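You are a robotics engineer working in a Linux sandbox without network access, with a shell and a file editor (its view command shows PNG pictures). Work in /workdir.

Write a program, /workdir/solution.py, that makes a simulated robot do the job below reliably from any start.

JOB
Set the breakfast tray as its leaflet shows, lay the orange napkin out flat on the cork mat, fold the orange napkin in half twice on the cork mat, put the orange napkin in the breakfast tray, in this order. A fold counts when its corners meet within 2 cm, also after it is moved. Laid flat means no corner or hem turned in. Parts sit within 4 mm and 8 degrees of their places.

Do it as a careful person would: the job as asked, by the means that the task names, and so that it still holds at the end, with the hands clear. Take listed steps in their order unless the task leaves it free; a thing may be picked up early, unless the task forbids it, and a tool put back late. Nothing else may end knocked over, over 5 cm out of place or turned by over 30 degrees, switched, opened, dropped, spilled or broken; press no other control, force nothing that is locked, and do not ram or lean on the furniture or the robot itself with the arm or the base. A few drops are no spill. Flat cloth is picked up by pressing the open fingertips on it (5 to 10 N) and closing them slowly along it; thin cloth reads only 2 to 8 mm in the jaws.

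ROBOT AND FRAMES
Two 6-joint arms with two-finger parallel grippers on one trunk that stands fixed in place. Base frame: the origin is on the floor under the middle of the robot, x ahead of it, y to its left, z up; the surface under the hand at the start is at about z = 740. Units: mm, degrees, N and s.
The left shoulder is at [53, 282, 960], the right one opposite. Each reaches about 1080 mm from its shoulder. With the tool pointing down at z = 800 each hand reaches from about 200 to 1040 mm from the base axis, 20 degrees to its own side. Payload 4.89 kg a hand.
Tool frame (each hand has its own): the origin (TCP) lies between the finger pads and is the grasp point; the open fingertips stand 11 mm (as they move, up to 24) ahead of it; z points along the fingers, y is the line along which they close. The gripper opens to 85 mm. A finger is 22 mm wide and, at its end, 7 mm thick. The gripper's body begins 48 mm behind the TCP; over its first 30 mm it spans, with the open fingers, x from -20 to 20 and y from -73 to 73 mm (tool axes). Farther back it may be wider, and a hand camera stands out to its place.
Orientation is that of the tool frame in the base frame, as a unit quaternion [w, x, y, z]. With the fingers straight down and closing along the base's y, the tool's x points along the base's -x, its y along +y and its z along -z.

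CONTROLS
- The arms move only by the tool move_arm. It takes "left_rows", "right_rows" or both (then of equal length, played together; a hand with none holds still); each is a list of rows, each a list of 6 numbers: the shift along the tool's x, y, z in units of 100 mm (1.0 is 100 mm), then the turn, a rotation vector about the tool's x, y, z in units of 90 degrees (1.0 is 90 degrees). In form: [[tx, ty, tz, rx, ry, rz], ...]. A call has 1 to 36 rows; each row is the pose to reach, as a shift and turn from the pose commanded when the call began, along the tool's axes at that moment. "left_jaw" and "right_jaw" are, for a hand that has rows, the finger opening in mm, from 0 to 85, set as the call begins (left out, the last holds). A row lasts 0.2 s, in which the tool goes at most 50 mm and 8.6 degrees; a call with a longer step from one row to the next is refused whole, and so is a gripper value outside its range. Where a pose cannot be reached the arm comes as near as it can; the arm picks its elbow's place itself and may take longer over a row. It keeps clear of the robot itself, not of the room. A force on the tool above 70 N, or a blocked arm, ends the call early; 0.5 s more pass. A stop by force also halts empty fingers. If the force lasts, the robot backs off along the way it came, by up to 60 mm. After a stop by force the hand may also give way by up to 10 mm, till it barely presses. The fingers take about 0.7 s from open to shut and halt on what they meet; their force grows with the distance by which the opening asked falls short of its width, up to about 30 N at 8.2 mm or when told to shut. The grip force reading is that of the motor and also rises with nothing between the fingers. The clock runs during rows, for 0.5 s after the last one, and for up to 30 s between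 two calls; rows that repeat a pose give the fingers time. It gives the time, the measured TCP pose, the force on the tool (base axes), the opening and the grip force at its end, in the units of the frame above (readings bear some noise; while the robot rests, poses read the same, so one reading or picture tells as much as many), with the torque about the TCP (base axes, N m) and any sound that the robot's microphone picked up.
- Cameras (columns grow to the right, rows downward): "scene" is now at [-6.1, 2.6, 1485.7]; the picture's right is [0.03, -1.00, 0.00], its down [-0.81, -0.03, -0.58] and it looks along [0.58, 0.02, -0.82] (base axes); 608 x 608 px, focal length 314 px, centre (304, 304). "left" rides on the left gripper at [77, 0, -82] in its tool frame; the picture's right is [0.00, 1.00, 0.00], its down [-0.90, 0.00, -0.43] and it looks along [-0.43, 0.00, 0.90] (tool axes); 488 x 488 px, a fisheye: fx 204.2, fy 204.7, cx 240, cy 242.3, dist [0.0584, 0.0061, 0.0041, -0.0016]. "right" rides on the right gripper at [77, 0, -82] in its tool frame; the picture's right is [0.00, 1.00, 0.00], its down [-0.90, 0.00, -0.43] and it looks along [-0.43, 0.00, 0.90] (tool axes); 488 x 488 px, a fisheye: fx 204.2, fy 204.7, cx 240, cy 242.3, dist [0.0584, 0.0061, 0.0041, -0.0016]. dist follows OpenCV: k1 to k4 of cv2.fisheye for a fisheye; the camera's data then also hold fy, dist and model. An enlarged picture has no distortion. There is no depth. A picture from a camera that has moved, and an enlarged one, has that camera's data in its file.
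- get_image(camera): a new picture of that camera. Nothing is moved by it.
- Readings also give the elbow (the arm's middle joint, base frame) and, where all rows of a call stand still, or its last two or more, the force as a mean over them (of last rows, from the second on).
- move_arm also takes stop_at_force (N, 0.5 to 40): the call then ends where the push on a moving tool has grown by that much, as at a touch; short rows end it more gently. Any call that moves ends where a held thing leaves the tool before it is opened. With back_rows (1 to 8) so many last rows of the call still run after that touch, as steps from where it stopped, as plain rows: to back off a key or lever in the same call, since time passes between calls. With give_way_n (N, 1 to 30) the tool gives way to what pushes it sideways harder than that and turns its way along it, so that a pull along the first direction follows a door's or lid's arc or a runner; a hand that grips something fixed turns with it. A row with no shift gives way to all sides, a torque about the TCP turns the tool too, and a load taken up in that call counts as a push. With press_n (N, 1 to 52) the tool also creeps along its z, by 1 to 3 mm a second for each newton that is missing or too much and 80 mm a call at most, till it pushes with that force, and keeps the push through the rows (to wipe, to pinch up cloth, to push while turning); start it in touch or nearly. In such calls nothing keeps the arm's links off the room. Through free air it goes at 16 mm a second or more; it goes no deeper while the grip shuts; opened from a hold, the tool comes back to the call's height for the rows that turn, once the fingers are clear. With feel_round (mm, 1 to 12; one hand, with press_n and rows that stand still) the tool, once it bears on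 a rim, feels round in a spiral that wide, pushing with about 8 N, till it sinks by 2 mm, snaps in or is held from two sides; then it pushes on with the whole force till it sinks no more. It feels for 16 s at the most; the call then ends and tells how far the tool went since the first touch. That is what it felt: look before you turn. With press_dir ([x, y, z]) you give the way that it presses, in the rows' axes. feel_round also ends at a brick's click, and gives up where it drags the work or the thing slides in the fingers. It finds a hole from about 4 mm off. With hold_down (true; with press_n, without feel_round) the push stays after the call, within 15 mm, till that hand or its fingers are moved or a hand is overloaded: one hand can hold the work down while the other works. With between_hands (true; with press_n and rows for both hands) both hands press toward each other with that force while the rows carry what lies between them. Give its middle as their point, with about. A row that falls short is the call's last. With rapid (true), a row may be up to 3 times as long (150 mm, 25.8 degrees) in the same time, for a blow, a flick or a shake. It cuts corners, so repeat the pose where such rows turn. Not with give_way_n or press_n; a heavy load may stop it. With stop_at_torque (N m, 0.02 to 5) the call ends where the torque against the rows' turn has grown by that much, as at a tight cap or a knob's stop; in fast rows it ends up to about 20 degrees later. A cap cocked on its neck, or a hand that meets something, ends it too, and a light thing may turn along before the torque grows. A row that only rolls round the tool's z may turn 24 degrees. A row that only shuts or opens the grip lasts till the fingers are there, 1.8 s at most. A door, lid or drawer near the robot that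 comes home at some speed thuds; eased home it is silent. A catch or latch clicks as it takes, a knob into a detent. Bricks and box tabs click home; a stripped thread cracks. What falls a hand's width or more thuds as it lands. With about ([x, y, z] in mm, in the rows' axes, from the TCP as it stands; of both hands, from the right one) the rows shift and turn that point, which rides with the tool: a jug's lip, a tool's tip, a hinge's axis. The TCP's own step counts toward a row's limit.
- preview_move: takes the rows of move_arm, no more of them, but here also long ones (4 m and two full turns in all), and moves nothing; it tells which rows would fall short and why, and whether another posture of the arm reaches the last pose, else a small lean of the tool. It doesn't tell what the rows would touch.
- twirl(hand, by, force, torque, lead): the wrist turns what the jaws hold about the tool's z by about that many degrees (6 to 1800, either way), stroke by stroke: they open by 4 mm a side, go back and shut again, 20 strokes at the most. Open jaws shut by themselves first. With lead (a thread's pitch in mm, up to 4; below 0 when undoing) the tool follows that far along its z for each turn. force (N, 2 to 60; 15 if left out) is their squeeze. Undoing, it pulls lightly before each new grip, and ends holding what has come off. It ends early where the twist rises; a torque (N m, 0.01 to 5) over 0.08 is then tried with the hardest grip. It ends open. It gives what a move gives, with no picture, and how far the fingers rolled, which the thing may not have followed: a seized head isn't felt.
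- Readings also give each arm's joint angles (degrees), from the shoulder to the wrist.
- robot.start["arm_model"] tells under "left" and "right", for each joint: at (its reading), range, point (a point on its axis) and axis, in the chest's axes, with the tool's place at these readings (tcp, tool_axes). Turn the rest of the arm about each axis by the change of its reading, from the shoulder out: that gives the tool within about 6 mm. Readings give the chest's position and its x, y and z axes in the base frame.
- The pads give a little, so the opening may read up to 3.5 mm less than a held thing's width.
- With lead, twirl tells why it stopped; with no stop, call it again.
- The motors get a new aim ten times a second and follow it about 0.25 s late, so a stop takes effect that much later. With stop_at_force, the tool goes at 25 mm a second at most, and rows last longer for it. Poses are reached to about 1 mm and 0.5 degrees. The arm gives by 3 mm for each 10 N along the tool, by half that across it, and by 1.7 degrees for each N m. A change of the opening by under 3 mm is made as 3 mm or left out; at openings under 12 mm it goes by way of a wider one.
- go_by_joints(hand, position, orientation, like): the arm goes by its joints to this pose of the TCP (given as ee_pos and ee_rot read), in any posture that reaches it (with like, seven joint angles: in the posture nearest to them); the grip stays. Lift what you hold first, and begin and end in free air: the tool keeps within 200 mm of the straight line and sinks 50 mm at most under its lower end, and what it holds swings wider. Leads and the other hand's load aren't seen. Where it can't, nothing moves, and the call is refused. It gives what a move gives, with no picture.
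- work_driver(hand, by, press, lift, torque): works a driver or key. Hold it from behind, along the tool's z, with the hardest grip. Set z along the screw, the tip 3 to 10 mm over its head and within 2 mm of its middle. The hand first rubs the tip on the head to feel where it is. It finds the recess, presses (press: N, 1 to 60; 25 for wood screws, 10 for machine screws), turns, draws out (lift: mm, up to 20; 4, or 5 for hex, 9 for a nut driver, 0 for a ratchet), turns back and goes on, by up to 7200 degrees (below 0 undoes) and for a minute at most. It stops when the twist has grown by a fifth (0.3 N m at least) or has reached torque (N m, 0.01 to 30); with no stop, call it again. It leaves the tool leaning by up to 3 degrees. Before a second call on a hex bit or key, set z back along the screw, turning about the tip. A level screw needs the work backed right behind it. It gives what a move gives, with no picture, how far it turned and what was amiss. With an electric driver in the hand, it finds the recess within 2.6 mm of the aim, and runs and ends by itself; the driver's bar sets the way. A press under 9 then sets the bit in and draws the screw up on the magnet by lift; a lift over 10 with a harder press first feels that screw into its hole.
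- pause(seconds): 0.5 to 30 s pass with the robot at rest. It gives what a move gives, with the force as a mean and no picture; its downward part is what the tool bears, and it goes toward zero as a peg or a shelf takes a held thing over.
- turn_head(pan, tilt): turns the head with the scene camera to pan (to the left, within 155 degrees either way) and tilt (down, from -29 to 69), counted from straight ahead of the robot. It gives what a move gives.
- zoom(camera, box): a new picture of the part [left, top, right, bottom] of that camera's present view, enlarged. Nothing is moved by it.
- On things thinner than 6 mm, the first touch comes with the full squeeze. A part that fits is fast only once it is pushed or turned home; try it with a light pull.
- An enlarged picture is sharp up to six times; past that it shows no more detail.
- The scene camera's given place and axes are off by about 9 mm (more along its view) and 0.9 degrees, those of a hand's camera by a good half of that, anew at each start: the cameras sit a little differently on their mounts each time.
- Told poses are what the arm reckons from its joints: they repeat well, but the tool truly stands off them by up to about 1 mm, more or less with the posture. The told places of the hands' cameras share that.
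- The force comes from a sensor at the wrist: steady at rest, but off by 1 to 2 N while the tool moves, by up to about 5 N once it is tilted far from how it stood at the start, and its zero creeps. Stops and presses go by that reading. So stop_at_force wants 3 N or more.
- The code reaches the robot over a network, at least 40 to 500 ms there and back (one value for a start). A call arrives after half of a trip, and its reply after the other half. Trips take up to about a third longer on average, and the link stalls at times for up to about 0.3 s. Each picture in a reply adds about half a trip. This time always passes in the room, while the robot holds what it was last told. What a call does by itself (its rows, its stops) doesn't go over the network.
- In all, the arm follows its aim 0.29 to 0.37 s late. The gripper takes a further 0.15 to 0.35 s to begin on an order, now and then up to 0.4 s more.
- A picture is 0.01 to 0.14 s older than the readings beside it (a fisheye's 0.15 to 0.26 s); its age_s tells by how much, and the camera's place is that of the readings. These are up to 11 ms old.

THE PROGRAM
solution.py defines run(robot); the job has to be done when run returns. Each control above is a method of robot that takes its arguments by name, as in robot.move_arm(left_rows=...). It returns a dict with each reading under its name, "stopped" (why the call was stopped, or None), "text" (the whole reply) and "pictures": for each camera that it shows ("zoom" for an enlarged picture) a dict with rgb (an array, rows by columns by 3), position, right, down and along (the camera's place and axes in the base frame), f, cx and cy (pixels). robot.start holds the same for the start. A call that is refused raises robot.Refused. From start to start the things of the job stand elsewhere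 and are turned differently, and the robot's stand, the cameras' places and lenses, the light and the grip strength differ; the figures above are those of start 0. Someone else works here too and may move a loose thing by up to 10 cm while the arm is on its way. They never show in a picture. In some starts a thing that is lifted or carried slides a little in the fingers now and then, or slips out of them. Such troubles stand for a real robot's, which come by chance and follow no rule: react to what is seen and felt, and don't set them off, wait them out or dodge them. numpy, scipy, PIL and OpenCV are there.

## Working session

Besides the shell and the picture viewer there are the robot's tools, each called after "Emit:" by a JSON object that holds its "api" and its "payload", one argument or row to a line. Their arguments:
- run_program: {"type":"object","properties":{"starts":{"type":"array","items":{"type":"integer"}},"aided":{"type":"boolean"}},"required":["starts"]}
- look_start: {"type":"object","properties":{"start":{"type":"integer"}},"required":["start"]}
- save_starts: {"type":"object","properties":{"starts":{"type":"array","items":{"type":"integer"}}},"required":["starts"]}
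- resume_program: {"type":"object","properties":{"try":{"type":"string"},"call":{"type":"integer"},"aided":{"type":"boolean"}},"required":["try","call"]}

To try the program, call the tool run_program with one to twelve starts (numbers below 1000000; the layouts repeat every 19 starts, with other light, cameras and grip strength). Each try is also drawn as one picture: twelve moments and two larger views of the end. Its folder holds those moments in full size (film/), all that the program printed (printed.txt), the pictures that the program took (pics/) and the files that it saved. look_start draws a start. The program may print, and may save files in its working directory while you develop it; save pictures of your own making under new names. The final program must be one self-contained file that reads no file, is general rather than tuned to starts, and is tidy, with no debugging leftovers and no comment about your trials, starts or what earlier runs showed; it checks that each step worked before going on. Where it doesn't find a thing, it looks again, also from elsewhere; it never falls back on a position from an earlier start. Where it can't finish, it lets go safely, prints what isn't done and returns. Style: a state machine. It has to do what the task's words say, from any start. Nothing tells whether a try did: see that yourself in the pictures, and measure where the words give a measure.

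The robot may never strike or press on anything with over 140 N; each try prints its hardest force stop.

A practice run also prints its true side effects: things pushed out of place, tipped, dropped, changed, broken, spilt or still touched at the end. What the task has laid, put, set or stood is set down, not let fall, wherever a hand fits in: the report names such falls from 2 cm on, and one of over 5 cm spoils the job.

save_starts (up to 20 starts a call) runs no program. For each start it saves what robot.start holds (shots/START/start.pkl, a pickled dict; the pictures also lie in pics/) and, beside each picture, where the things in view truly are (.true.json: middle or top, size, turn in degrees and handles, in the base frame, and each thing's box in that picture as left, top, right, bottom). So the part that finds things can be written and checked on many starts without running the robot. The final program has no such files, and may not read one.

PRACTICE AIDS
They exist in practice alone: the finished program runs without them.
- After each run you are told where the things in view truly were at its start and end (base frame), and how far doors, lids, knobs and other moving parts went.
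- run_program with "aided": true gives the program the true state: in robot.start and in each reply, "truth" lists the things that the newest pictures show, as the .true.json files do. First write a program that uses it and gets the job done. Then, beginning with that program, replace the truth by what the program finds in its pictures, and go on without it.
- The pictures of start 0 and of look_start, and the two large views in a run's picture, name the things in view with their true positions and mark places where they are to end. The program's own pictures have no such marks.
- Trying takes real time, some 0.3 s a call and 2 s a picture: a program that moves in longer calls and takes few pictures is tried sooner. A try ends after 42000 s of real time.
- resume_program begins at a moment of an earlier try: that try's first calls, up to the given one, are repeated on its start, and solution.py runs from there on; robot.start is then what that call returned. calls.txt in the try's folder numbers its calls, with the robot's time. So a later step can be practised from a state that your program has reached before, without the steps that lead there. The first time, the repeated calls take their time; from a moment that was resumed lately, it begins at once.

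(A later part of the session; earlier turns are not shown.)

```bash
cd /workdir && cat dev/p1_base.py dev/p5_body.py dev/p4_cloth.py
```

```text
"""Sets the breakfast tray, then spreads, folds and serves the napkin.

Lengths are in mm, angles in degrees, and places in the robot's base frame.
"""
import itertools
from collections import Counter, namedtuple

import cv2
import numpy as np
from scipy.optimize import least_squares
from scipy.spatial.transform import Rotation

UP = np.array([0.0, 0.0, 1.0])
SIDE = {"left": 1, "right": -1}
OTHER = {"left": "right", "right": "left"}

TABLE_Z = 740.0
MAT_SIZE = (380.0, 380.0, 3.0)
TRAY_SIZE = (240.0, 330.0, 24.0)
MAT_Z = TABLE_Z + MAT_SIZE[2]
TRAY_FLOOR_Z = TABLE_Z + 6.0
TRAY_RIM_Z = TABLE_Z + TRAY_SIZE[2]

Pose = namedtuple("Pose", "p R")
# tip: where the fingertips are; slant: how far the fingers point to the left of the heading `yaw`.
Hold = namedtuple("Hold", "tip yaw slant", defaults=(0.0,))


# ---------------------------------------------------------------- geometry

def vec(*values):
    return np.array(values, float)


def norm(v):
    return np.linalg.norm(v, axis=-1)


def unit(v):
    return v / np.maximum(norm(v), 1e-9)[..., None]


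def at_height(p, z):
    return vec(p[0], p[1], z)


def level(v):
    return at_height(v, 0.0)


def heading(angle):
    a = np.radians(angle)
    return np.stack([np.cos(a), np.sin(a), np.zeros_like(a)], -1)


def bearing(v):
    return np.degrees(np.arctan2(v[..., 1], v[..., 0]))


def wrap(angle, period=360.0):
    return (angle + period / 2) % period - period / 2


def spin(axis, angle):
    return Rotation.from_rotvec(unit(axis) * np.radians(angle)).as_matrix()


def tool_down(yaw, tilt=0.0):
    """Fingers down, or tilted toward the heading `yaw`; they close across it, with the camera behind."""
    return Rotation.from_euler("ZY", (yaw, 180.0 - tilt), degrees=True).as_matrix()


def circle(centre, radius, count=24):
    return centre + radius * heading(np.arange(count) * 360.0 / count)


class Slab:
    """A box that lies on the table; `ahead` and `left` are its own axes."""

    def __init__(self, size, x, y, yaw):
        self.size, self.place, self.yaw = size, vec(x, y, yaw), yaw
        self.centre = vec(x, y, TABLE_Z)
        self.ahead, self.left = heading(yaw), heading(yaw + 90.0)

    def point(self, ahead, left, z=TABLE_Z):
        return at_height(self.centre + ahead * self.ahead + left * self.left, z)

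    def local(self, points):
        return (points - self.centre) @ np.column_stack([self.ahead, self.left])

    def outside_by(self, points):
        return (np.abs(self.local(points)) - vec(*self.size[:2]) / 2).max(-1)

    def vertices(self):
        a, b, h = self.size
        return np.array([self.point(i * a / 2, j * b / 2, TABLE_Z + k * h)
                         for i in (-1, 1) for j in (-1, 1) for k in (0, 1)])


# ----------------------------------------------------------------- cameras

class View:
    """A picture with its camera; `error` (shift, turn) corrects the camera's told place."""

    def __init__(self, picture, error=(0.0,) * 6):
        self.picture, self.rgb = picture, picture["rgb"]
        told = np.column_stack([picture["right"], picture["down"], picture["along"]])
        self.position = picture["position"] + told @ error[:3]
        self.axes = told @ Rotation.from_rotvec(np.radians(error[3:])).as_matrix()
        self.focal = vec(picture["f"], picture.get("fy", picture["f"]))
        self.middle = vec(picture["cx"], picture["cy"])
        self.dist = picture.get("dist")

    def _bent(self, angle):
        return angle * np.polyval(np.r_[self.dist[::-1], 1.0], angle ** 2)

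    def project(self, points):
        q = (points - self.position) @ self.axes
        if self.dist is None:
            return self.middle + self.focal * q[..., :2] / np.maximum(q[..., 2:], 1.0)
        angle = np.arctan2(norm(q[..., :2]), q[..., 2])
        return self.middle + self.focal * unit(q[..., :2]) * self._bent(angle)[..., None]

    def slopes(self, pixels):
        q = (pixels - self.middle) / self.focal
        if self.dist is None:
            return q
        angles = np.linspace(0.0, 1.5, 300)
        return unit(q) * np.tan(np.interp(norm(q), self._bent(angles), angles))[..., None]

    def on_plane(self, pixels, z):
        rays = self.slopes(pixels) @ self.axes[:, :2].T + self.axes[:, 2]
        return self.position + rays * ((z - self.position[2]) / rays[..., 2:])

    def pixels_per_mm(self, z):
        """The scale, in the picture's middle, of things at this height."""
        return self.focal[0] * self.axes[2, 2] / (z - self.position[2])

    def holds(self, pixels, margin=2):
        return np.all((pixels >= margin) & (pixels < len(self.rgb) - margin), -1)

    def shows(self, points, margin=2):
        return self.holds(self.project(points), margin)

    def sample(self, image, points):
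        return sample(image, self.project(points))

    def zoom_box(self, points):
        """The square of this view whose enlargement frames the points most tightly."""
        size = len(self.rgb)
        wanted = self.slopes(np.clip(self.project(points), 1, size - 1))
        centres = np.arange(8, size, 6)
        x, y, half = (g.ravel() for g in np.meshgrid(centres, centres, np.arange(20, size // 2, 5)))
        fits = (np.minimum(x, y) >= half) & (np.maximum(x, y) + half <= size)
        boxes = np.column_stack([x - half, y - half, x + half, y + half])[fits]
        corners = self.slopes(boxes[:, [[0, 1], [2, 1], [0, 3], [2, 3]]])
        low, high = corners.min(1), corners.max(1)
        centre, span = (low + high) / 2, (high - low).max(1) / 2
        needed = np.maximum(wanted.max(0) - centre, centre - wanted.min(0)).max(1)
        return boxes[np.argmin(span + 20 * np.maximum(needed - span, 0))].tolist()


def sample(image, pixels):
    grid = np.float32(pixels if pixels.ndim == 3 else pixels[None])
    values = cv2.remap(image, grid[..., 0], grid[..., 1], cv2.INTER_LINEAR)
    return values if pixels.ndim == 3 else values[0]


class Plan:
    """A square grid on a level plane, to look at a picture from straight above."""

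    def __init__(self, centre, half, step=1.0):
        self.origin, self.step = centre - vec(half, half, 0), step
        cells = np.arange(int(2 * half / step) + 1)
        self.points = self.point(np.stack(np.meshgrid(cells, cells), -1))

    def point(self, cells):
        return self.origin + self.step * (np.asarray(cells, float) @ np.eye(2, 3))


# ------------------------------------------------------------------- robot

ROW_SECONDS = 0.2
ROW_TURN = 8.0
CALL_ROWS = 36
TRAVEL_SPEED = 230.0
JOINT_RANGE = vec((-165, 165), (-90, 107), (16, 152), (-60, 268), (25, 155), (-170, 170))


def shoulder(hand):
    return vec(60.0, 420.0 * SIDE[hand], 960.0)


def tip_length(opening):
    """How far the fingertips stand ahead of the TCP."""
    return np.sqrt(57.15 ** 2 - (opening / 2 - 5.8) ** 2) - 32.8


def joint_angles(hand, pose):
    """The arm's angles for a pose with the elbow up, or None beyond its reach."""
    upper, fore, offset, knuckle, tool = 425.0, 392.0, 134.0, 100.0, 242.0
    x, z = pose.R[:, 0], pose.R[:, 2]
    wrist = pose.p - tool * z - shoulder(hand)
    if norm(wrist[:2]) < offset + 5:
        return None
    swing = bearing(wrist) + SIDE[hand] * np.degrees(np.arcsin(offset / norm(wrist[:2])))
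    out, hinge = heading(swing), heading(swing + 90.0)
    link = unit(np.cross(z, hinge))
    joint = wrist - knuckle * link
    bend = ((joint @ out) ** 2 + joint[2] ** 2 - upper ** 2 - fore ** 2) / (2 * upper * fore)
    if abs(bend) > 1:
        return None
    elbow = np.arccos(bend)
    lift = np.arctan2(joint @ out, joint[2]) - np.arctan2(fore * np.sin(elbow), upper + fore * bend)
    pitch = lift + elbow + np.arctan2(link[2], link @ out)
    roll = SIDE[hand] * np.arctan2(np.cross(link, x) @ z, -link @ x)
    return np.r_[-SIDE[hand] * swing, np.degrees([lift, elbow, pitch, np.arccos(z @ hinge), roll])]


def reaches(hand, pose):
    angles = joint_angles(hand, pose)
    return angles is not None and bool(np.all((angles > JOINT_RANGE[:, 0]) & (angles < JOINT_RANGE[:, 1])))


def clear_of_trunk(pose):
    wrist = level(pose.p - 242.0 * pose.R[:, 2])
    return wrist[0] > 197 and all(norm(wrist - vec(53, 282 * side, 0)) > 225 for side in SIDE.values())


def within_reach(hand, pose):
    """The pose, shifted toward a comfortable distance from the shoulder as far as needed."""
    easy = at_height(shoulder(hand) + 550 * unit(level(pose.p - shoulder(hand))), pose.p[2])
    shifted = (Pose(pose.p + share * (easy - pose.p), pose.R) for share in np.linspace(0, 1, 60))
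    return next((option for option in shifted if reaches(hand, option)), pose)


def strain(hand, tip):
    """How far a place for the fingertips lies outside the hand's easy reach."""
    arm = tip + 250 * UP - shoulder(hand)
    return max(0.0, norm(arm) - 860, 340 - norm(level(arm)))


def leaning(hand, hold, opening=0.0, level_tips=False):
    """The most upright pose that brings the fingertips to `hold`."""
    outward = bearing(hold.tip - shoulder(hand))
    yaw = np.clip(hold.yaw, *(outward + 10 * SIDE[hand] + vec(-158, 158)))
    if level_tips:
        outward += wrap(yaw - outward, 180.0)
    wanted = spin(heading(yaw), hold.slant) @ tool_down(yaw)
    leans = range(0, 76, 2) if norm(level(hold.tip - shoulder(hand))) > 550 else sorted(range(-34, 76, 2), key=abs)
    turns = (spin(heading(outward - 90), lean) @ wanted for lean in leans)
    poses = [Pose(hold.tip - tip_length(opening) * R[:, 2], R) for R in turns]
    return next((pose for pose in poses if reaches(hand, pose)), None) or within_reach(hand, poses[21])


def between(a, b, share):
    turn = Rotation.from_matrix(a.R.T @ b.R).as_rotvec()
    return Pose(a.p + share * (b.p - a.p), a.R @ Rotation.from_rotvec(share * turn).as_matrix())


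def turn_between(a, b):
    return np.degrees(Rotation.from_matrix(a.R.T @ b.R).magnitude())


def yaw_of(pose):
    return bearing(pose.R[:, 1]) - 90.0


class Body:
    """The robot's arms and cameras, in base-frame poses."""

    def __init__(self, robot):
        self.robot, self.readings = robot, robot.start
        self.errors = {camera: np.zeros(6) for camera in ("scene", *SIDE)}
        self.full_views = {}

    def pose(self, hand):
        w, x, y, z = self.readings[hand + "_ee_rot"]
        return Pose(vec(*self.readings[hand + "_ee_pos"]), Rotation.from_quat([x, y, z, w]).as_matrix())

    def opening(self, hand):
        return self.readings[hand + "_opening"]

    def force(self, hand):
        return vec(*self.readings[hand + "_ft_force"])

    def felt_slip(self):
        return "left the tool" in (self.readings["stopped"] or "")

    def fingertips(self, hand):
        pose = self.pose(hand)
        return pose.p + tip_length(self.opening(hand)) * pose.R[:, 2]

    def shifted(self, hand, shift):
        pose = self.pose(hand)
        return Pose(pose.p + shift, pose.R)

    def raised(self, hand, z):
        return within_reach(hand, self.shifted(hand, max(z - self.pose(hand).p[2], 0) * UP))

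    def _call(self, rows, jaws, **options):
        for hand in rows:
            options[hand + "_rows"] = np.asarray(rows[hand]).tolist()
            if jaws is not None:
                options[hand + "_jaw"] = float(jaws)
        self.readings = self.robot.move_arm(**options)
        return self.readings["stopped"] is None

    def nudge(self, shifts, rows=1, jaws=None, **options):
        """Shifts hands by {hand: vector} from where they were last told to be."""
        ends = {hand: np.r_[shift @ self.pose(hand).R / 100, 0, 0, 0] for hand, shift in shifts.items()}
        return self._call({hand: np.linspace(0, end, rows + 1)[1:] for hand, end in ends.items()}, jaws, **options)

    def stay(self, hands, rows=1, jaws=None, **options):
        return self.nudge(dict.fromkeys(hands, np.zeros(3)), rows, jaws, **options)

    def move(self, paths, speed=TRAVEL_SPEED, jaws=None, settle=0, **options):
        """Takes hands through {hand: [poses]} in step with each other; tells whether they arrived."""
        steps = [{hand: self.pose(hand) for hand in paths}]
        for k in range(max(map(len, paths.values()))):
            legs = {hand: (steps[-1][hand], path[min(k, len(path) - 1)]) for hand, path in paths.items()}
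            count = max(max(norm(b.p - a.p) / (speed * ROW_SECONDS), turn_between(a, b) / ROW_TURN)
                        for a, b in legs.values())
            steps += [{hand: between(*leg, share) for hand, leg in legs.items()}
                      for share in np.linspace(0, 1, int(count) + 2)[1:]]
        steps = steps[1:] + steps[-1:] * settle
        while steps:
            rows = {hand: self._rows(hand, [step[hand] for step in steps[:CALL_ROWS]]) for hand in paths}
            count = min(map(len, rows.values()))
            if not self._call({hand: rows[hand][:count] for hand in paths}, jaws, **options):
                return False
            if any(norm(self.pose(hand).p - aim.p) > 12 for hand, aim in steps[count - 1].items()):
                return False
            steps, jaws = steps[count - 1:] if count < len(steps) else [], None
        return True

    def _rows(self, hand, poses):
        """The poses as rows, up to where their turn nears half a revolution."""
        now = self.pose(hand)
        rows = (np.r_[(pose.p - now.p) @ now.R / 100, Rotation.from_matrix(now.R.T @ pose.R).as_rotvec() * 2 / np.pi]
                for pose in poses)
        return list(itertools.takewhile(lambda row: norm(row[3:]) < 1.9, rows))

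    def route(self, hand, goal, height):
        """A way to `goal` that stays above `height` and turns the wrist through its middle."""
        start = self.raised(hand, height)
        over = within_reach(hand, Pose(at_height(goal.p, max(height, goal.p[2])), goal.R))
        middle = (start.p + over.p) / 2
        outward = bearing(middle - shoulder(hand)) + 12 * SIDE[hand]
        yaws = [wrap(yaw_of(pose) - outward) for pose in (start, over)]
        halfway = (Pose(middle, tool_down(outward + np.mean(yaws))) if abs(yaws[0] - yaws[1]) > 150
                   else between(start, over, 0.5))
        return [start, within_reach(hand, halfway), over, goal]

    def travel(self, goals, height, **options):
        return self.move({hand: self.route(hand, goal, height) for hand, goal in goals.items()}, **options)

    def turn_head(self, pan, tilt):
        self.readings = self.robot.turn_head(pan=float(pan), tilt=float(tilt))
        self.full_views.pop("scene", None)

    def look(self, camera):
        picture = self.robot.get_image(camera=camera)["pictures"][camera]
        self.full_views[camera] = picture, self.pose(camera) if camera in SIDE else None
        return View(picture, self.errors[camera])

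    def zoom(self, camera, points):
        """An enlarged view that frames the points."""
        if camera not in self.full_views:
            self.look(camera)
        picture, then = self.full_views[camera]
        if then is not None:
            now = self.pose(camera)
            points = then.p + (points - now.p) @ now.R @ then.R.T
        box = View(picture, self.errors[camera]).zoom_box(points)
        return View(self.robot.zoom(camera=camera, box=box)["pictures"]["zoom"], self.errors[camera])


def camera_over(hand, point, yaw):
    """The pose, at the point's height, that puts the hand's camera straight above the point."""
    return within_reach(hand, Pose(point + 77.0 * heading(yaw), tool_down(yaw)))



# ------------------------------------------------------------------ napkin

NAPKIN_SIDE = 292.0

# inward: the bearing that halves the corner's angle; index: its place on the outline.
Corner = namedtuple("Corner", "tip inward angle index", defaults=(180.0, 0))


class Cloth:
    """The napkin's outline on the mat's level, as points 1 mm apart that run anticlockwise."""

    def __init__(self, outline):
        closed = np.vstack([outline, outline[:1]])
        if cv2.contourArea(np.float32(outline[:, :2]), oriented=True) < 0:
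            closed = closed[::-1]
        along = np.r_[0, np.cumsum(norm(np.diff(closed, axis=0)))]
        self.outline = np.column_stack([np.interp(np.arange(along[-1]), along, c) for c in closed.T])
        flat = np.float32(self.outline[:, :2])
        moments = cv2.moments(flat)
        self.area = moments["m00"]
        self.centre = vec(moments["m10"] / self.area, moments["m01"] / self.area, outline[0, 2])

    def stretch(self, index, first, last):
        return self.outline[(index + np.linspace(first, last, abs(last - first) + 1).astype(int)) % len(self.outline)]

    def bends(self, span=24):
        """The inner angle at each point of the outline."""
        before, after = (np.roll(self.outline, k, axis=0) - self.outline for k in (span, -span))
        return (bearing(before) - bearing(after)) % 360

    def corner(self, index):
        tip = self.outline[index]
        sides = [unit(self.stretch(index, 22 * k, 40 * k).mean(0) - self.stretch(index, 4 * k, 22 * k).mean(0))
                 for k in (-1, 1)]
        inward = unit(np.cross(UP, sides[1] - sides[0]))
        near = self.stretch(index, -10, 10)
        tip = tip + inward * ((near - tip) @ inward).min()
        return Corner(tip, bearing(inward), abs(wrap(bearing(sides[0]) - bearing(sides[1]))), index)

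    def corners(self, widest=125):
        bends = self.bends()
        sharpest = np.min([np.roll(bends, k) for k in range(-18, 19)], axis=0)
        return [self.corner(index) for index in np.flatnonzero((bends == sharpest) & (bends < widest))]

    def farthest_corner(self, direction):
        """The corner that stands out most that way; sharp ones count as farther."""
        return self.corner(int(np.argmax(self.outline @ direction - 0.4 * np.maximum(self.bends(), 95))))

    def along_from(self, corner, distance):
        """The point of the outline that far on from a corner."""
        index = (corner.index + int(distance)) % len(self.outline)
        first, *_, last = near = self.stretch(index, -25, 25)
        return Corner(near[10:-10].mean(0), bearing(last - first) + 90, self.bends(32)[index], index)

    def sides_by_hem(self, facing, depth):
        """Both sides' points at a depth from a whole, straight hem that faces roughly that way; or None."""
        turns = facing + np.arange(-60, 61)
        reach = heading(turns) @ self.outline.T
        depths = reach.max(1, keepdims=True) - reach
        best = np.argmax(np.maximum(14 - depths, 0).sum(1))
        hem = depths[best][depths[best] < 14]
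        near = depths[best] - np.median(hem) < depth
        ends = [self.along_from(self.corner(index), 0) for index in np.flatnonzero(near != np.roll(near, 1))]
        if len(hem) < 0.65 * NAPKIN_SIDE or len(ends) != 2:
            return None
        square = all(abs(wrap(end.inward - turns[best] - 90, 180.0)) < 22 for end in ends)
        return ends if square and -32 < norm(ends[0].tip - ends[1].tip) - NAPKIN_SIDE < 22 else None

    def frame(self):
        """The corners, in turn, where the straight parts of a four-sided outline would meet."""
        yaw = cv2.minAreaRect(np.float32(self.outline[:, :2]))[2]
        marks = sorted(int(np.argmax(self.outline @ heading(yaw + turn))) for turn in (45, 135, 225, 315))
        lines = []
        for mark, length in zip(marks, np.diff(marks, append=marks[0] + len(self.outline))):
            side = self.stretch(mark, int(0.12 * length), int(0.88 * length) + 2)
            dx, dy, x, y = cv2.fitLine(np.float32(side[:, :2]), cv2.DIST_L1, 0, 0.01, 0.01).ravel()
            lines.append(vec(-dy, dx, dy * x - dx * y))
        crossings = np.cross(np.roll(lines, 1, axis=0), lines)
        return np.array([at_height(p / (p[2] or 1e-9), self.centre[2]) for p in crossings])

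    def gap_to(self, point):
        return norm(self.outline - point).min()

    def measures(self, short, long, bluntness):
        """Whether the outline is a rectangle with sides in these ranges and no corner cut off by more."""
        frame = self.frame()
        lengths = np.sort(norm(frame - np.roll(frame, 1, axis=0)))
        return (short[0] < lengths[0] and lengths[1] < short[1] and long[0] < lengths[2] and lengths[3] < long[1]
                and abs(norm(frame[0] - frame[2]) - norm(frame[1] - frame[3])) < 20
                and max(map(self.gap_to, frame)) < bluntness
                and self.area > 0.96 * cv2.contourArea(np.float32(frame[:, :2])))

    def edge_near(self, point, inward):
        """The point, shifted along the bearing `inward` onto the outline."""
        nearby = self.outline[np.argsort(norm(self.outline - point))[:40]].mean(0)
        return Corner(point + (nearby - point) @ heading(inward) * heading(inward), inward)

    def middles(self):
        """The middles of the four sides, in turn."""
        tips = [self.outline[np.argmax(self.outline @ (corner - self.centre))] for corner in self.frame()]
        return [self.edge_near((first + last) / 2, bearing(last - first) + 90)
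                for first, last in zip(tips, np.roll(tips, -1, axis=0))]

    def side_facing(self, direction):
        return max(self.middles(), key=lambda middle: middle.tip @ direction)

    def corner_facing(self, direction):
        return max(self.frame(), key=lambda corner: corner @ direction)


def find_cloth(view, around, half):
    """The largest orange patch within `half` of a place, or None."""
    plan = Plan(around, half, half / 500)
    mask = view.sample(255 * Colours(view.rgb).mask(-5, 24.5, 0.28), plan.points) > 127
    mask = cv2.morphologyEx(np.uint8(mask), cv2.MORPH_CLOSE, disc(2))
    found = outlines(cv2.morphologyEx(mask, cv2.MORPH_OPEN, disc(2)))
    if not found or cv2.contourArea(found[0]) * plan.step ** 2 < 400:
        return None
    return Cloth(plan.point(found[0][::4, 0]))
```

```bash
cd /workdir && cat dev/p6_tray.py dev/p9_main.py dev/e9.py dev/dbg.py
```

```text
# ----------------------------------------------------------- state machine

STEPS = ("set the tray", "lay the napkin out flat", "fold the napkin twice", "put the napkin in the tray")
PARK_Z = 1120.0
HOVER_Z = 880.0


class Stuck(Exception):
    """The job cannot be finished."""


class Survey:
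    """States that find the mat and the tray. Each state is a method that returns the next one."""

    def __init__(self, body):
        self.body = body
        self.facing = body.readings["head pan, tilt"][0]
        self.mat = self.tray = None
        self.attempts = Counter()
        self.steps_done = 0

    def attempt(self, what, limit):
        """Counts one more go at something, and tells how many came before."""
        if self.attempts[what] >= limit:
            raise Stuck("could not " + what)
        self.attempts[what] += 1
        return self.attempts[what] - 1

    def parking(self, hand):
        angle = 1.5 * self.facing + 22 * SIDE[hand]
        return Pose(at_height(shoulder(hand) + 430 * heading(angle), PARK_Z), tool_down(angle + 18 * SIDE[hand]))

    def find_mat(self):
        tries = self.attempt("find the cork mat", 5)
        self.body.travel({hand: self.parking(hand) for hand in SIDE}, PARK_Z)
        self.body.turn_head(self.facing + (0, 25, -25, 50, -50)[tries], 48)
        self.mat = find_slab(self.body.look("scene"), MAT_SIZE, 700 * heading(self.facing), self.facing)
        return self.find_tray if self.mat else self.find_mat

    def find_tray(self):
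        tries = self.attempt("find the tray", 8)
        over = self.mat.point(-30, (-350, -500, -200, 0)[tries % 4], 1050)
        self.body.travel({"right": camera_over("right", over, self.mat.yaw)}, 1050, jaws=85, settle=1)
        self.tray = find_slab(self.body.look("right"), TRAY_SIZE, over, self.mat.yaw)
        return self.calibrate_cameras if self.tray else self.find_tray

    def calibrate_cameras(self):
        """Finds how the cameras sit on their mounts, from the tray's and the mat's edges."""
        body, mat = self.body, self.mat
        pictures = [("right", body.zoom("right", circle(self.tray.centre, 235)).picture),
                    ("scene", body.zoom("scene", circle(mat.centre, 300)).picture)]
        body.travel({"left": camera_over("left", mat.point(-60, 100, 1060), mat.yaw)}, 1060, jaws=85, settle=2)
        pictures.append(("left", body.zoom("left", Slab((420, 420, 0), *mat.place).vertices()).picture))
        for turn, z in ((-75, 910), (0, 870), (85, 910)):
            spots = {hand: mat.point(-160, 160 * side) for hand, side in SIDE.items()}
            body.travel({hand: camera_over(hand, at_height(spots[hand], z), mat.yaw + turn) for hand in SIDE},
                        z, jaws=85, settle=2)
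            pictures += [(hand, body.zoom(hand, circle(spots[hand], 110)).picture) for hand in SIDE]
        errors, self.mat, self.tray, seen = calibrate(pictures, mat, self.tray)
        body.errors.update(errors)
        return self.choose_part if seen > 0.6 else self.find_mat


class TraySetting(Survey):
    """States that stand the parts in the tray's rack, with the right hand."""

    def __init__(self, body):
        super().__init__(body)
        self.waiting = list(PARTS)
        self.things = []
        self.target = self.width = self.source = self.grip = None

    @property
    def part(self):
        return self.waiting[0]

    def loose(self, kind):
        return [thing.foot for thing in self.things if thing.kind == kind]

    def note(self, seen):
        """Updates where the things stand that are not in the rack yet."""
        seats = [seat_of(part, self.tray) for part in PARTS if part not in self.waiting]
        for thing in seen:
            if all(norm(level(thing.foot - seat)) > 20 for seat in seats):
                self.forget(thing.foot)
                if thing.kind != "pot":
                    self.things = [old for old in self.things if old.kind != thing.kind]
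                self.things.append(thing)

    def forget(self, place):
        self.things = [thing for thing in self.things if norm(level(thing.foot - place)) > 22]

    def missing(self):
        wanted = Counter(part.kind for part in self.waiting)
        return [kind for kind in wanted if len(self.loose(kind)) != wanted[kind]]

    def choose_part(self):
        if not self.waiting:
            return self.find_napkin
        if self.part.kind in self.missing():
            return self.search_parts
        feet = self.loose(self.part.kind)
        self.target = feet[0]
        return self.tell_salt if len(feet) > 1 else self.pick_part

    def search_parts(self):
        """Looks over the tray's surroundings, tile by tile, till everything still needed is found."""
        tries = self.attempt("find the " + self.part.name, 5)
        ahead, left, z = ((-70, 0, 1020), (-150, -80, 980), (-120, 150, 980))[tries % 3]
        self.body.travel({"right": camera_over("right", self.tray.point(ahead, left, z), self.tray.yaw)},
                         HOVER_Z, jaws=85, settle=2)
        self.things, tiles = [], []
        for tile in ((-180, 130), (-180, -40), (-180, -210), (-30, -240), (-150, 280), (-30, -70), (-30, 100),
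                     (0, 270), (120, -240)):
            centre = self.tray.point(*tile)
            tiles.append((self.body.zoom("right", circle(centre + 40 * UP, 115)), centre, 150))
            self.note(find_things(*tiles[-1]))
            if not self.missing():
                break
        if self.part.kind == "egg" and not self.loose("egg"):
            for middle, _ in filter(None, itertools.starmap(find_fallen_egg, tiles)):
                self.target = at_height(middle, TABLE_Z)
                return self.pick_fallen_egg
        return self.choose_part

    def tell_salt(self):
        """Looks at both pots from the side; the paler one holds the salt."""
        self.attempt("tell the salt from the pepper", 8)
        shades = []
        for foot in self.loose("pot"):
            others = [thing.foot for thing in self.things if thing.foot is not foot]

            def free_view(turn):
                line = foot + np.outer((30, 50, 70), heading(self.tray.yaw + turn))
                return min(45, *(norm((line - other)[:, :2]).min() for other in others))

            side = max((-60, 60, -90, 90, -30, 30), key=free_view)
            eye = at_height(foot + 190 * heading(self.tray.yaw + side), HOVER_Z)
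            self.body.travel({"right": camera_over("right", eye, self.tray.yaw - 45 * np.sign(side))},
                             HOVER_Z, jaws=85, settle=1)
            shades.append(paleness(self.body.zoom("right", circle(foot + 25 * UP, 60)), foot))
        self.target = self.loose("pot")[int(np.argmax(shades))]
        return self.pick_part if max(shades) > 1.5 * min(shades) else self.search_parts

    def sight(self, pose, jaws):
        """Goes to the pose and gives (view, the target's mark as seen), or None if it has gone."""
        self.body.travel({"right": pose}, pose.p[2], jaws=jaws, settle=2)
        view = self.body.zoom("right", circle(self.target + 40 * UP, 75))
        seen = find_things(view, self.target, 110)
        foot = nearest(seen, self.part.kind, self.target, 18)
        self.forget(self.target)
        self.note(seen)
        return None if foot is None else (view, foot + SHAPES[self.part.kind].mark * UP)

    def others(self):
        """The things that the part in work has to keep clear of."""
        seated = [Thing(part.kind, seat_of(part, self.tray)) for part in PARTS
                  if part not in self.waiting and part.hole != self.part.hole]
        return seated + [thing for thing in self.things if norm(level(thing.foot - self.target)) > 22]

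    def grip_pose(self, foot, yaw, tilt):
        turn = tool_down(yaw, tilt)
        pads = foot + (self.part.tips + 12) * UP
        return Pose(pads - (tip_length(2 * SHAPES[self.part.kind].radius) - 12) * turn[:, 2], turn)

    def held_at(self, foot):
        """The pose that has the held part upright, with its foot at this place."""
        return Pose(foot + self.grip.p, self.grip.R)

    def choose_grip(self, opening):
        """The heading and tilt at which the hand reaches the target with most room for its fingers."""
        def merit(grip):
            yaw, tilt = grip
            return (min(finger_room(self.target, yaw, opening, self.others(), self.tray), 12)
                    + 100 * all(reaches("right", self.grip_pose(self.target + z * UP, *grip)) for z in (0, 72))
                    - 0.01 * abs(yaw - self.tray.yaw) + 0.1 * tilt)

        return max(itertools.product(self.tray.yaw + np.arange(-90, 91, 10), range(0, -29, -4)), key=merit)

    def lower(self, pose, speed):
        """Feels its way down to the pose; tells whether it got there."""
        return any(self.body.move({"right": [pose]}, speed, stop_at_force=5)
                   and self.body.pose("right").p[2] < pose.p[2] + 3 for _ in range(2))

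    def pick_part(self):
        self.attempt("pick up the " + self.part.name, 8)
        body, shape = self.body, SHAPES[self.part.kind]
        opening = 2 * shape.radius + 14
        first = self.sight(camera_over("right", at_height(self.target, HOVER_Z), self.tray.yaw), 85)
        if first is None:
            return self.choose_part
        self.target = first[1] - shape.mark * UP
        yaw, tilt = self.choose_grip(opening)
        second = self.sight(self.grip_pose(self.target + 72 * UP, yaw, tilt), opening)
        if second is None:
            return self.choose_part
        foot = triangulate([first, second]) - shape.mark * UP
        if not -4 < foot[2] - TABLE_Z < 32 or norm(level(foot - self.target)) > 6:
            return self.choose_part
        self.source, self.grip = self.grip_pose(foot, yaw, tilt), self.grip_pose(np.zeros(3), self.tray.yaw, tilt)
        return self.carry_part if self.grasp() else self.start_over

    def pick_fallen_egg(self):
        """Takes an egg that lies on its side, and turns it upright in the air."""
        self.attempt("stand the egg up again", 4)
        body, egg = self.body, SHAPES["egg"]
        body.travel({"right": camera_over("right", at_height(self.target, HOVER_Z), self.tray.yaw)},
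                    HOVER_Z, jaws=2 * egg.radius + 12, settle=2)
        found = find_fallen_egg(body.zoom("right", circle(self.target + egg.radius * UP, 50)), self.target, 60)
        if found is None:
            return self.search_parts
        middle, blunt = found

        def pose(place, yaw, tilt):
            turn = tool_down(yaw, tilt)
            return Pose(place - turn @ vec(-6, 0, tip_length(2 * egg.radius) - 5), turn)

        outward = bearing(middle - shoulder("right"))
        yaw = max((outward + wrap(blunt + flip - outward) for flip in (0, 180)),
                  key=lambda yaw: reaches("right", pose(middle, yaw, 20)))
        turns = np.linspace((yaw, 20), (self.tray.yaw + 125, -70), 8)
        self.source, self.grip = pose(middle, *turns[0]), pose(egg.mark * UP, *turns[-1])
        upright = (body.travel({"right": pose(middle + 70 * UP, *turns[0])}, HOVER_Z) and self.grasp()
                   and body.move({"right": [pose(middle + 55 * UP, *turn) for turn in turns]}, 80))
        return self.carry_part if upright else self.start_over

    def grasp(self):
        """Comes down on the part and grips it; tells whether the jaws have found its width."""
        body, width = self.body, 2 * SHAPES[self.part.kind].radius
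        if body.move({"right": [Pose(self.source.p + 40 * UP, self.source.R)]}) and self.lower(self.source, 20):
            body.stay(["right"], jaws=width - (5 if self.part.kind == "egg" else 10))
            if abs(body.opening("right") - width) < 3.5:
                self.width = body.opening("right")
                self.forget(self.target)
        return self.holding()

    def holding(self):
        return self.width is not None and self.body.opening("right") > self.width - 2.5

    def let_go(self):
        self.body.stay(["right"], jaws=2 * SHAPES[self.part.kind].radius + 14)
        self.width = None
        self.body.move({"right": [self.body.raised("right", HOVER_Z)]}, speed=120, settle=1)

    def start_over(self):
        """Puts a part that is still in the hand back where it stood, and looks anew."""
        if self.holding():
            self.body.travel({"right": Pose(self.source.p + 25 * UP, self.source.R)}, HOVER_Z)
            self.lower(self.source, 12)
        self.let_go()
        return self.search_parts

    def convey(self, start, end):
        """Carries the part low over the tray's rim and round the other things; tells whether it got there."""
        others, radius = self.others(), SHAPES[self.part.kind].radius

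        def through(via):
            return np.vstack([np.linspace(a, b, int(norm(b - a) / 20) + 2) for a, b in ((start, via), (via, end))])

        def gap(via):
            return room(through(via), others) - radius

        vias = Plan((start + end) / 2, 180, 30).points.reshape(-1, 3)
        via = min(vias, key=lambda via: np.hypot(norm(via - start), norm(via - end)) - 30 * min(gap(via), 15))
        feet = through(via)
        from_rim = np.abs(self.tray.outside_by(feet) + 3) - radius
        feet[:, 2] = np.maximum(end[2], TABLE_Z + (np.interp(from_rim, (20, 45), (38, 18)) if gap(via) > 8 else 95))
        now = self.body.pose("right")
        way = [Pose(pose.p, between(now, pose, min(k / 12, 1)).R) for k, pose in enumerate(map(self.held_at, feet))]
        return (self.body.move({"right": [self.body.raised("right", way[0].p[2])]}, 50) and self.holding()
                and self.body.move({"right": [*way[1:], self.held_at(end)]}, 150, settle=2) and self.holding())

    def carry_part(self):
        """Stops beside the rack for a fresh look at the tray, then brings the part over its place."""
        lookout = self.tray.point(70, -55, TABLE_Z + 21)
        if not self.convey(self.target, lookout):
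            return self.start_over
        rack = np.array([self.tray.point(a, b, TRAY_RIM_Z) for a in (-130, 130) for b in (-180, 20)])
        tray, seen = refine_slab(self.body.zoom("right", rack), self.tray)
        if seen < 0.2:
            self.start_over()
            return self.find_tray
        self.tray = tray
        return self.seat_part if self.convey(lookout, seat_of(self.part, tray) + 30 * UP) else self.start_over

    def enters_hole(self, seat):
        """Steps the part down into the hole's mouth; tells whether it went in without meeting the rim."""
        body = self.body
        body.move({"right": [self.held_at(seat + (RACK_DEPTH + 4) * UP)]}, speed=40, settle=4)
        free = body.force("right")[2]
        for _ in range(5):
            body.nudge({"right": -1.5 * UP})
            if body.force("right")[2] > free + 2.8:
                return False
        return True

    def seat_part(self):
        seat = seat_of(self.part, self.tray)
        for place in (seat, *circle(seat, 1.5, 6)[[0, 2, 4, 1, 3, 5]]):
            if self.part.kind == "egg" or self.enters_hole(place):
                self.lower(self.held_at(place), 10)
                if self.body.pose("right").p[2] < self.held_at(place).p[2] + (10 if self.part.kind == "egg" else 5.5):
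                    self.let_go()
                    return self.check_part
            self.body.nudge({"right": 7 * UP})
        return self.start_over

    def check_part(self):
        seat = seat_of(self.part, self.tray)
        if not stands_at(self.body.zoom("right", circle(seat + 40 * UP, 45)), self.part.kind, seat):
            self.attempt("seat the " + self.part.name, 4)
            self.source = self.held_at(seat + 3 * UP)
            return self.seat_part if self.grasp() else self.start_over
        self.waiting.pop(0)
        return self.choose_part



def run(robot):
    job = NapkinServing(Body(robot))
    state = job.find_mat
    try:
        while state:
            state = state()
    except (Stuck, robot.Refused) as trouble:
        print(f"Stopped: {trouble}. Not done: {', '.join(STEPS[job.steps_done:])}.")
    job.stand_clear()

_c=ClothHandling.carry
def _carry(job,st,*a,**k):
    if STATE[0]=='fold_twice':
        b=job.body; h=list(job.holds)[0]; NPIC[0]+=1; cv2.imwrite('c%02dg.jpg'%NPIC[0],b.zoom(h,circle(b.fingertips(h),45)).rgb[...,::-1])
    r=_c(job,st,*a,**k)
    if STATE[0]=='fold_twice': snap(job,list(job.holds.values())[0].tip-60*job.mat.ahead,130)
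    return r
ClothHandling.carry=_carry
def run(robot):
    spy=Spy(robot); job=NapkinServing(Body(spy))
    s=drive(job,job.find_mat,real=55*60)
    s=drive(job,s,until=('take_heap','take_edge','take_next_edge'),real=70*60)
    LOG('END',job.steps_done); print('steps',job.steps_done); job.stand_clear()

# ---- dev logging
import time, pickle, traceback
np.set_printoptions(precision=1, suppress=True, linewidth=200)
T0=time.time()
def LOG(*a):
    with open('log.txt','a') as f: print(*a,file=f)
class Spy:
    def __init__(s,r):
        s._r=r; s.start=r.start; s.Refused=r.Refused; s.n=0; s.truth=r.start.get('truth'); s.t=0; s.npic=0
        if 'left_ee_pos' not in s.start: s.start=s.pause(seconds=0.5)
    def thing(s,n,key='centre'): return next((t for t in s.truth or [] if t['name']==n and key in t),None)
    def __getattr__(s,name):
        def call(**k):
            r=getattr(s._r,name)(**k); s.n+=1; s.t=r.get('time_s',s.t)
            if r.get('truth'): s.truth=r['truth']
            m=f"  [{s.n} {s.t}s r{time.time()-T0:.0f}] {name} "+' '.join(f"{a.replace('left','l').replace('right','r')}={len(v) if a.endswith('rows') else (round(v,1) if isinstance(v,float) else v)}" for a,v in k.items() if a!='box')
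            for h in SIDE:
                if h+'_rows' in k and h+'_ee_pos' in r: m+=f" | {h[0]} {r[h+'_ee_pos']} o{r[h+'_opening']} g{r[h+'_gripper_force']} F{r[h+'_ft_force']}"+(f" M{r[h+'_moment']}" if STATE[0]=='serve' else '')
            if r['pictures']: s.npic+=1; m+=f' PIC{s.npic}'
            for l in r['text'].split('\n'):
                if not l.startswith(('time_s','left_','right_','chest','head','left joints','right joints','taken')) and 'has an f' not in l and l.strip(): m+='\n     TEXT '+l[:200]
            t=s.thing('orange napkin')
            if t and t.get('own_corners')!=s.__dict__.get('last'):
                s.last=t.get('own_corners'); m+=f"\n     nap {[[int(v) for v in c] for c in t['own_corners']]} {t.get('lies_open')} {t.get('top_z')}"
            LOG(m); return r
        return call
def traced(name,fmt=str):
    f=globals()[name]
    def g(*a,**k):
        r=f(*a,**k); LOG('    ->',name,fmt(r)); return r
    globals()[name]=g
traced('find_things',lambda r:[(t.kind,np.round(t.foot,1).tolist()) for t in r]); traced('triangulate'); traced('paleness')
traced('refine_slab',lambda r:(np.round(r[0].place,2).tolist(),round(r[1],2)))
def _cal(r):
    pickle.dump((r[0],r[1].place,r[2].place),open('cal.pkl','wb')); return ({k:np.round(v,3).tolist() for k,v in r[0].items()},np.round(r[1].place,2).tolist(),np.round(r[2].place,2).tolist(),round(r[3],2))
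traced('calibrate',_cal)
def drive(job,state,until=(),limit=1e9,real=1e9):
    try:
        while state is not None and state.__name__ not in until and job.body.robot.t<limit and time.time()-T0<real:
            LOG('STATE',state.__name__); STATE[0]=state.__name__; n=state.__name__; state=state()
            if n.startswith(('fold_','check_s','inspect')) and job.cloth:
                report(job,n)
                if not n.startswith('ins'):
                    h=min(SIDE,key=lambda h:job.body.pose(h).p[2])
                    for p in ([np.array(job.body.robot.thing('orange napkin')['own_corners'][0])] if n!='fold_once' and job.body.robot.truth else []):
                        v=job.body.zoom(h,circle(p,60)); NPIC[0]+=1; cv2.imwrite('c%02dz.jpg'%NPIC[0],v.rgb[...,::-1])
    except Exception:
        LOG(traceback.format_exc()); print(traceback.format_exc()[-200:])
    return state

NPIC=[0]; STATE=['']
_fc=find_cloth
def find_cloth(view,around,half):
    cl=_fc(view,around,half); im=view.rgb.copy(); NPIC[0]+=1
    if cl:
        for c in cl.corners():
            a,b=np.int32(view.project(np.array([c.tip,c.tip-12*heading(c.inward)])))
            cv2.line(im,a,b,(0,255,0),2); cv2.putText(im,'%d'%c.angle,b,0,.6,(255,255,255),2)
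        LOG('    -> cloth',NPIC[0],'area %.3f'%(cl.area/NAPKIN_SIDE**2),[(np.round(c.tip[:2]).tolist(),int(c.angle)) for c in cl.corners()] if half>100 else '')
    cv2.putText(im,STATE[0],(5,480),0,.8,(255,255,0),2)
    cv2.imwrite('c%02d%s.jpg'%(NPIC[0],'w' if half>100 else 'h'),im[...,::-1]); return cl

def snap(job,p,r=60):
    v=job.body.zoom('scene',circle(p,r)); NPIC[0]+=1; cv2.imwrite('c%02ds.jpg'%NPIC[0],v.rgb[...,::-1])
def report(job,what):
    t=job.body.robot.thing('orange napkin'); cl=job.cloth; f=cl.frame()
    m=f"RESULT {what} sides {norm(f-np.roll(f,1,0))} gaps {np.array([cl.gap_to(p) for p in f])}"
    if t:
        C=np.array(t['own_corners']); m+=f" | open {t['lies_open']} top {t['top_z']} z {C[:,2]} d01,12,23,30,02,13 {np.array([norm(C[a]-C[b]) for a,b in ((0,1),(1,2),(2,3),(3,0),(0,2),(1,3))])}"
    LOG(m)
_tt=ClothHandling.tauten
def _tauten(job):
    g=_tt(job); LOG('    -> TAUT gain %.0f span %.0f'%(g,norm(job.holds['left'].tip-job.holds['right'].tip)),job.body.readings['left_ft_force'],job.body.readings['right_ft_force']); return g
ClothHandling.tauten=_tauten
```

```bash
cd /workdir && grep -n "def serve" -A32 dev/old_p7h.txt; grep -n "closed_side" dev/old_p7h.txt; cat story; for s in 71 60 68; do echo == $s; ./story 047 | grep -A3 "start$s" | head -10; done; ls runs | tail -30
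```

```text
472:    def serve(self):
473-        """Draws the folded napkin by its closed corner, low over the rim and into the tray."""
474-        self.attempt("put the napkin in the tray", 6)
475-        corner = self.cloth.corner_facing(self.closed_side)
476-        way, goal, lead = bearing(corner - self.cloth.centre), self.tray.point(0, 40, TRAY_FLOOR_Z), 62.0
477-        if self.pinch({"right": Corner(corner, way + 180)}, ALL_LAYERS):
478-            stages = [self.lifted(20)]
479-            tip, yaw, _ = self.holds["right"]
480-            while norm(goal - tip + lead * heading(way)) > 110 and len(stages) < 25:
481-                turn = np.clip(wrap(bearing(goal - tip) - way), -20, 20)
482-                way, yaw = way + turn, yaw + turn
483-                tip = at_height(tip + 30 * heading(way), MAT_Z + 45)
484-                stages.append({"right": Hold(tip, yaw)})
485-            stages += [{"right": Hold(goal + share * lead * heading(way) + height * UP, yaw)}
486-                       for share, height in ((0.3, 35), (1, 10))][len(stages) == 1:]
487-            self.carry(stages, 80)
488-            way += wrap(yaw_of(self.body.pose("right")) - yaw)
489-            self.closed_side = heading(way)
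490-            self.expected = at_height(self.body.fingertips("right") - lead * heading(way), TRAY_FLOOR_Z)
491-        self.release()
492-        return self.check_served
493-
494-    def check_served(self):
495-        self.cloth = self.watch(self.expected, 160)
496-        if not self.is_square():
497-            return self.inspect_napkin
498-        if self.tray.outside_by(self.cloth.outline).max() > 0:
499-            return self.serve
500-        self.steps_done = 4
501-        return None
502-
503-    def stand_clear(self):
504-        """Sets down whatever the hands hold, and takes them away from the work."""
375:        self.closed_side = None
451:        self.expected, self.closed_side = far_end - NAPKIN_SIDE / 4 * ahead, heading(self.mat.yaw - 135)
475:        corner = self.cloth.corner_facing(self.closed_side)
489:            self.closed_side = heading(way)
#!/bin/bash
python3 /workdir/sm.py $1 | sed 's/choose pick carry seat check/P/g; s/choose tell_salt pick carry seat check/S/g; s/choose search//g; s/lay_across!S/X/g; s/next_edge([^)]*) //g; s/ edge([^)]*)//g'
== 71
047_start71   [311 699.5s r3662 (.2) s P P P choose tell_salt pick carry seat!S!S check choose pick carry seat!S!S check choose find INS heap(.17) draw(.27) draw(.31) edge!L regroup draw(.33) edge!L(.33) regroup(.33) draw(.33) edge!L(.33) regroup(.33) draw(.33) edge!L(.33) regroup(.33) draw(.34) edge!L(.34) regroup(.34) draw(.34) edge!L!L(.34) regroup(.34) draw
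047_start72   [386 850.8s r3416 (.19) s P P P S P choose find INS heap(.18) draw(.27) draw(.43) X(.62) INS(.64) sides(.58) spread!S(.61) slide_back(.91) INS sides(.86) spread!S(.62) slide_back(.93) INS(.92) sides(.88) spread!S(.63) slide_back(.94) INS fold_once{19,31}(.5) check_strip{270}(.51) INS draw(.44) X(.6) X(.71) INS(.72) sides(.66) spread!S(.63) slide_back(.98) INS fold_once{13,17}(.49) check_strip{291}(.5) scoop_end!R check_strip{291} scoop_end!R check_strip{291} scoop_end!R check_strip{291} INS draw
047_start74   [479 948.4s r3524 (.22) s choose pick start_over searchs choose pick carry seat start_over!S searchs P s P choose pick carry start_over searchs P S P choose find INS heap(.23) draw(.25) draw(.6) X(.52) INS(.54) sides(.51) spread!S(.62) slide_back(.97) INS fold_once{7,26}(.48) check_strip{292}(.5) scoop_end!R check_strip{292} scoop_end!R check_strip{292} scoop_end!R check_strip{292} INS draw(.41) X(.48) INS(.48) sides(.43) spread!S(.65) slide_back(.96) INS fold_once{7,18}(.48) check_strip{295}(.49) scoop_end!R check_strip{295} scoop_end!R check_strip{295} scoop_end!R check_strip{295} INS draw(.39) X(.47) X
== 60
047_start60   [359 817.2s r3522 (.26) s P P s s choose pick carry seat!S check choose tell_salt pick carry seat!S!S check P choose find INS heap(.26) draw(.24) draw(.29) draw(.39) X(.42) X(.34) next_edge!R!R!R!R!R!R(.34) regroup(.34) draw(.37) draw(.37) X(.5) X(.72) INS(.72) sides(.66) spread!S(.65) slide_back(.98) INS fold_once{5,9}(.5) check_strip{295}(.52) scoop_end!R check_strip{295} scoop_end!R check_strip{295} scoop_end!R check_strip{295} INS draw
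047_start61   [448 894.0s r3755 (.23) s choose pick!S!S start_over searchs P P P choose tell_salt pick carry seat!S!S check choose pick carry seat!S!S check choose find INS heap(.23) draw(.28) draw(.28) X(.32) X(.48) lay_across(.44) X(.71) INS sides(.65) spread!S(.61) slide_back(.98) INS fold_once{5,9}(.49) check_strip{296}(.52) scoop_end!R check_strip{296} scoop_end!R check_strip{296} scoop_end!R check_strip{296} INS draw(.36) X(.48) next_edge regroup(.48) draw(.41) X(.52) X(.6) INS(.6) sides(.52) spread!S(.67) slide_back(.98) INS fold_once{2,9}(.49) check_strip{293}(.51) scoop_end!R check_strip{293} scoop_end!R check_strip{293} scoop_end!R check_strip{293} INS
047_start62   [301 724.5s r3507 (.18) s P P P s choose tell_salt pick carry seat!S!S check P choose find INS heap(.18) draw(.29) draw(.33) X(.31) X(.36) X(.6) X(.47) next_edge regroup(.47) draw(.43) draw(.33) X(.31) X(.56) X
047_start66   [339 841.7s r3505 (.19) s P P P choose tell_salt pick carry seat!S check P choose find INS heap(.19) draw(.38) X(.38) X(.54) INS(.55) sides(.42) spread!S(.25) regroup draw(.37) draw(.38) X(.49) X(.78) INS(.78) sides(.7) spread!S(.66) slide_back(.98) INS slide_back(.98) INS fold_once{8,15}(.49) check_strip{294}(.51) scoop_end(.51) fold_twice{15}(.26) check_tray serve(.25) check_served{20}
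== 68
047_start68   [329 792.1s r3598 (.2) s choose pick!S!S start_over searchs P P P S P choose find INS heap(.19) draw(.26) draw(.41) X(.56) lay_across!L(.4) lay_across(.26) X(.41) next_edge regroup draw(.43) draw(.31) draw(.32) draw(.35) draw(.37) regroup(.37) draw
047_start71   [311 699.5s r3662 (.2) s P P P choose tell_salt pick carry seat!S!S check choose pick carry seat!S!S check choose find INS heap(.17) draw(.27) draw(.31) edge!L regroup draw(.33) edge!L(.33) regroup(.33) draw(.33) edge!L(.33) regroup(.33) draw(.33) edge!L(.33) regroup(.33) draw(.34) edge!L(.34) regroup(.34) draw(.34) edge!L!L(.34) regroup(.34) draw
047_start72   [386 850.8s r3416 (.19) s P P P S P choose find INS heap(.18) draw(.27) draw(.43) X(.62) INS(.64) sides(.58) spread!S(.61) slide_back(.91) INS sides(.86) spread!S(.62) slide_back(.93) INS(.92) sides(.88) spread!S(.63) slide_back(.94) INS fold_once{19,31}(.5) check_strip{270}(.51) INS draw(.44) X(.6) X(.71) INS(.72) sides(.66) spread!S(.63) slide_back(.98) INS fold_once{13,17}(.49) check_strip{291}(.5) scoop_end!R check_strip{291} scoop_end!R check_strip{291} scoop_end!R check_strip{291} INS draw
047_start74   [479 948.4s r3524 (.22) s choose pick start_over searchs choose pick carry seat start_over!S searchs P s P choose pick carry start_over searchs P S P choose find INS heap(.23) draw(.25) draw(.6) X(.52) INS(.54) sides(.51) spread!S(.62) slide_back(.97) INS fold_once{7,26}(.48) check_strip{292}(.5) scoop_end!R check_strip{292} scoop_end!R check_strip{292} scoop_end!R check_strip{292} INS draw(.41) X(.48) INS(.48) sides(.43) spread!S(.65) slide_back(.96) INS fold_once{7,18}(.48) check_strip{295}(.49) scoop_end!R check_strip{295} scoop_end!R check_strip{295} scoop_end!R check_strip{295} INS draw(.39) X(.47) X
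045_start38
045_start39
045_start40
045_start41
045_start43
045_start47
045_start48
045_start49
045_start52
045_start53
045_start54
045_start55
046_start0
047_start57
047_start58
047_start59
047_start60
047_start61
047_start62
047_start66
047_start67
047_start68
047_start71
047_start72
047_start74
048_start0
049_start0
050_start0
051_start0
052_start0
```

```bash
cd /workdir && for s in 60 61 72 74 58; do echo == $s; ./st 047_start$s scoop_end 1 | cut -c1-260 | head -14; done; cat st
```

```text
== 60
STATE scoop_end
 [328 736.0s] r=17 r_jaw=51.3 l=17 l_jaw=51.3 | l [454,138,803] o51.3 g0.0 | r [448,-604,1120] o51.3 g0.0 
 [329 737.6s] l=16 | l [455,137,782] o51.3 g0.1 
 TEXT left hand out of reach,approached as far as the arm can: row 3 (row 3: the arm would meet the robot's body; short by 9.0 mm and 0.0 degrees)
== 61
STATE scoop_end
 [307 578.2s] r=15 r_jaw=51.3 l=15 l_jaw=51.3 | l [404,96,804] o51.2 g0.0 | r [465,-563,1120] o51.2 g0.0 
 [308 579.4s] l=16 | l [404,96,794] o51.2 g0.0 
 TEXT left hand out of reach,approached as far as the arm can: row 2 (row 2: the arm would meet the robot's body; short by 11.0 mm and 0.0 degrees)
== 72
STATE scoop_end
 [355 776.9s] l=15 l_jaw=51.3 r=15 r_jaw=51.3 | l [487,470,1119] o51.1 g0.1 | r [404,-13,803] o52.1 g0.0 
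 [356 778.1s] r=16 | r [405,-13,787] o52.1 g0.1 
 TEXT right hand out of reach,approached as far as the arm can: row 2 (row 2: the arm would meet the robot's body; short by 5.0 mm and 0.0 degrees)
== 74
STATE scoop_end
 [331 596.1s] r=15 r_jaw=51.3 l=15 l_jaw=51.3 | l [454,91,803] o51.9 g0.1 | r [434,-631,1120] o51.3 g0.1 
 [332 597.5s] l=16 | l [454,89,778] o51.9 g0.0 
 TEXT left hand out of reach,approached as far as the arm can: row 3 (row 3: the arm would meet the robot's body; short by 5.0 mm and 0.0 degrees)
== 58
STATE scoop_end
 [319 732.9s] r=15 r_jaw=58.4 l=15 l_jaw=58.4 | l [414,149,805] o58.4 g0.2 | r [463,-568,1119] o58.8 g0.1 
 [320 734.8s] l=16 | l [413,147,758] o58.4 g0.0 
 TEXT left hand out of reach,approached as far as the arm can: row 5 (row 5: the arm would meet the robot's body; short by 4.0 mm and 0.0 degrees)
#!/bin/bash
# ./st TRY STATE [n]: compact log of the n-th visit of a state
./lg $1 | awk -v s="STATE $2" -v n=${3:-1} '/^STATE/{on=0; if($0==s){c++; if(c==n) on=1}} on'
```

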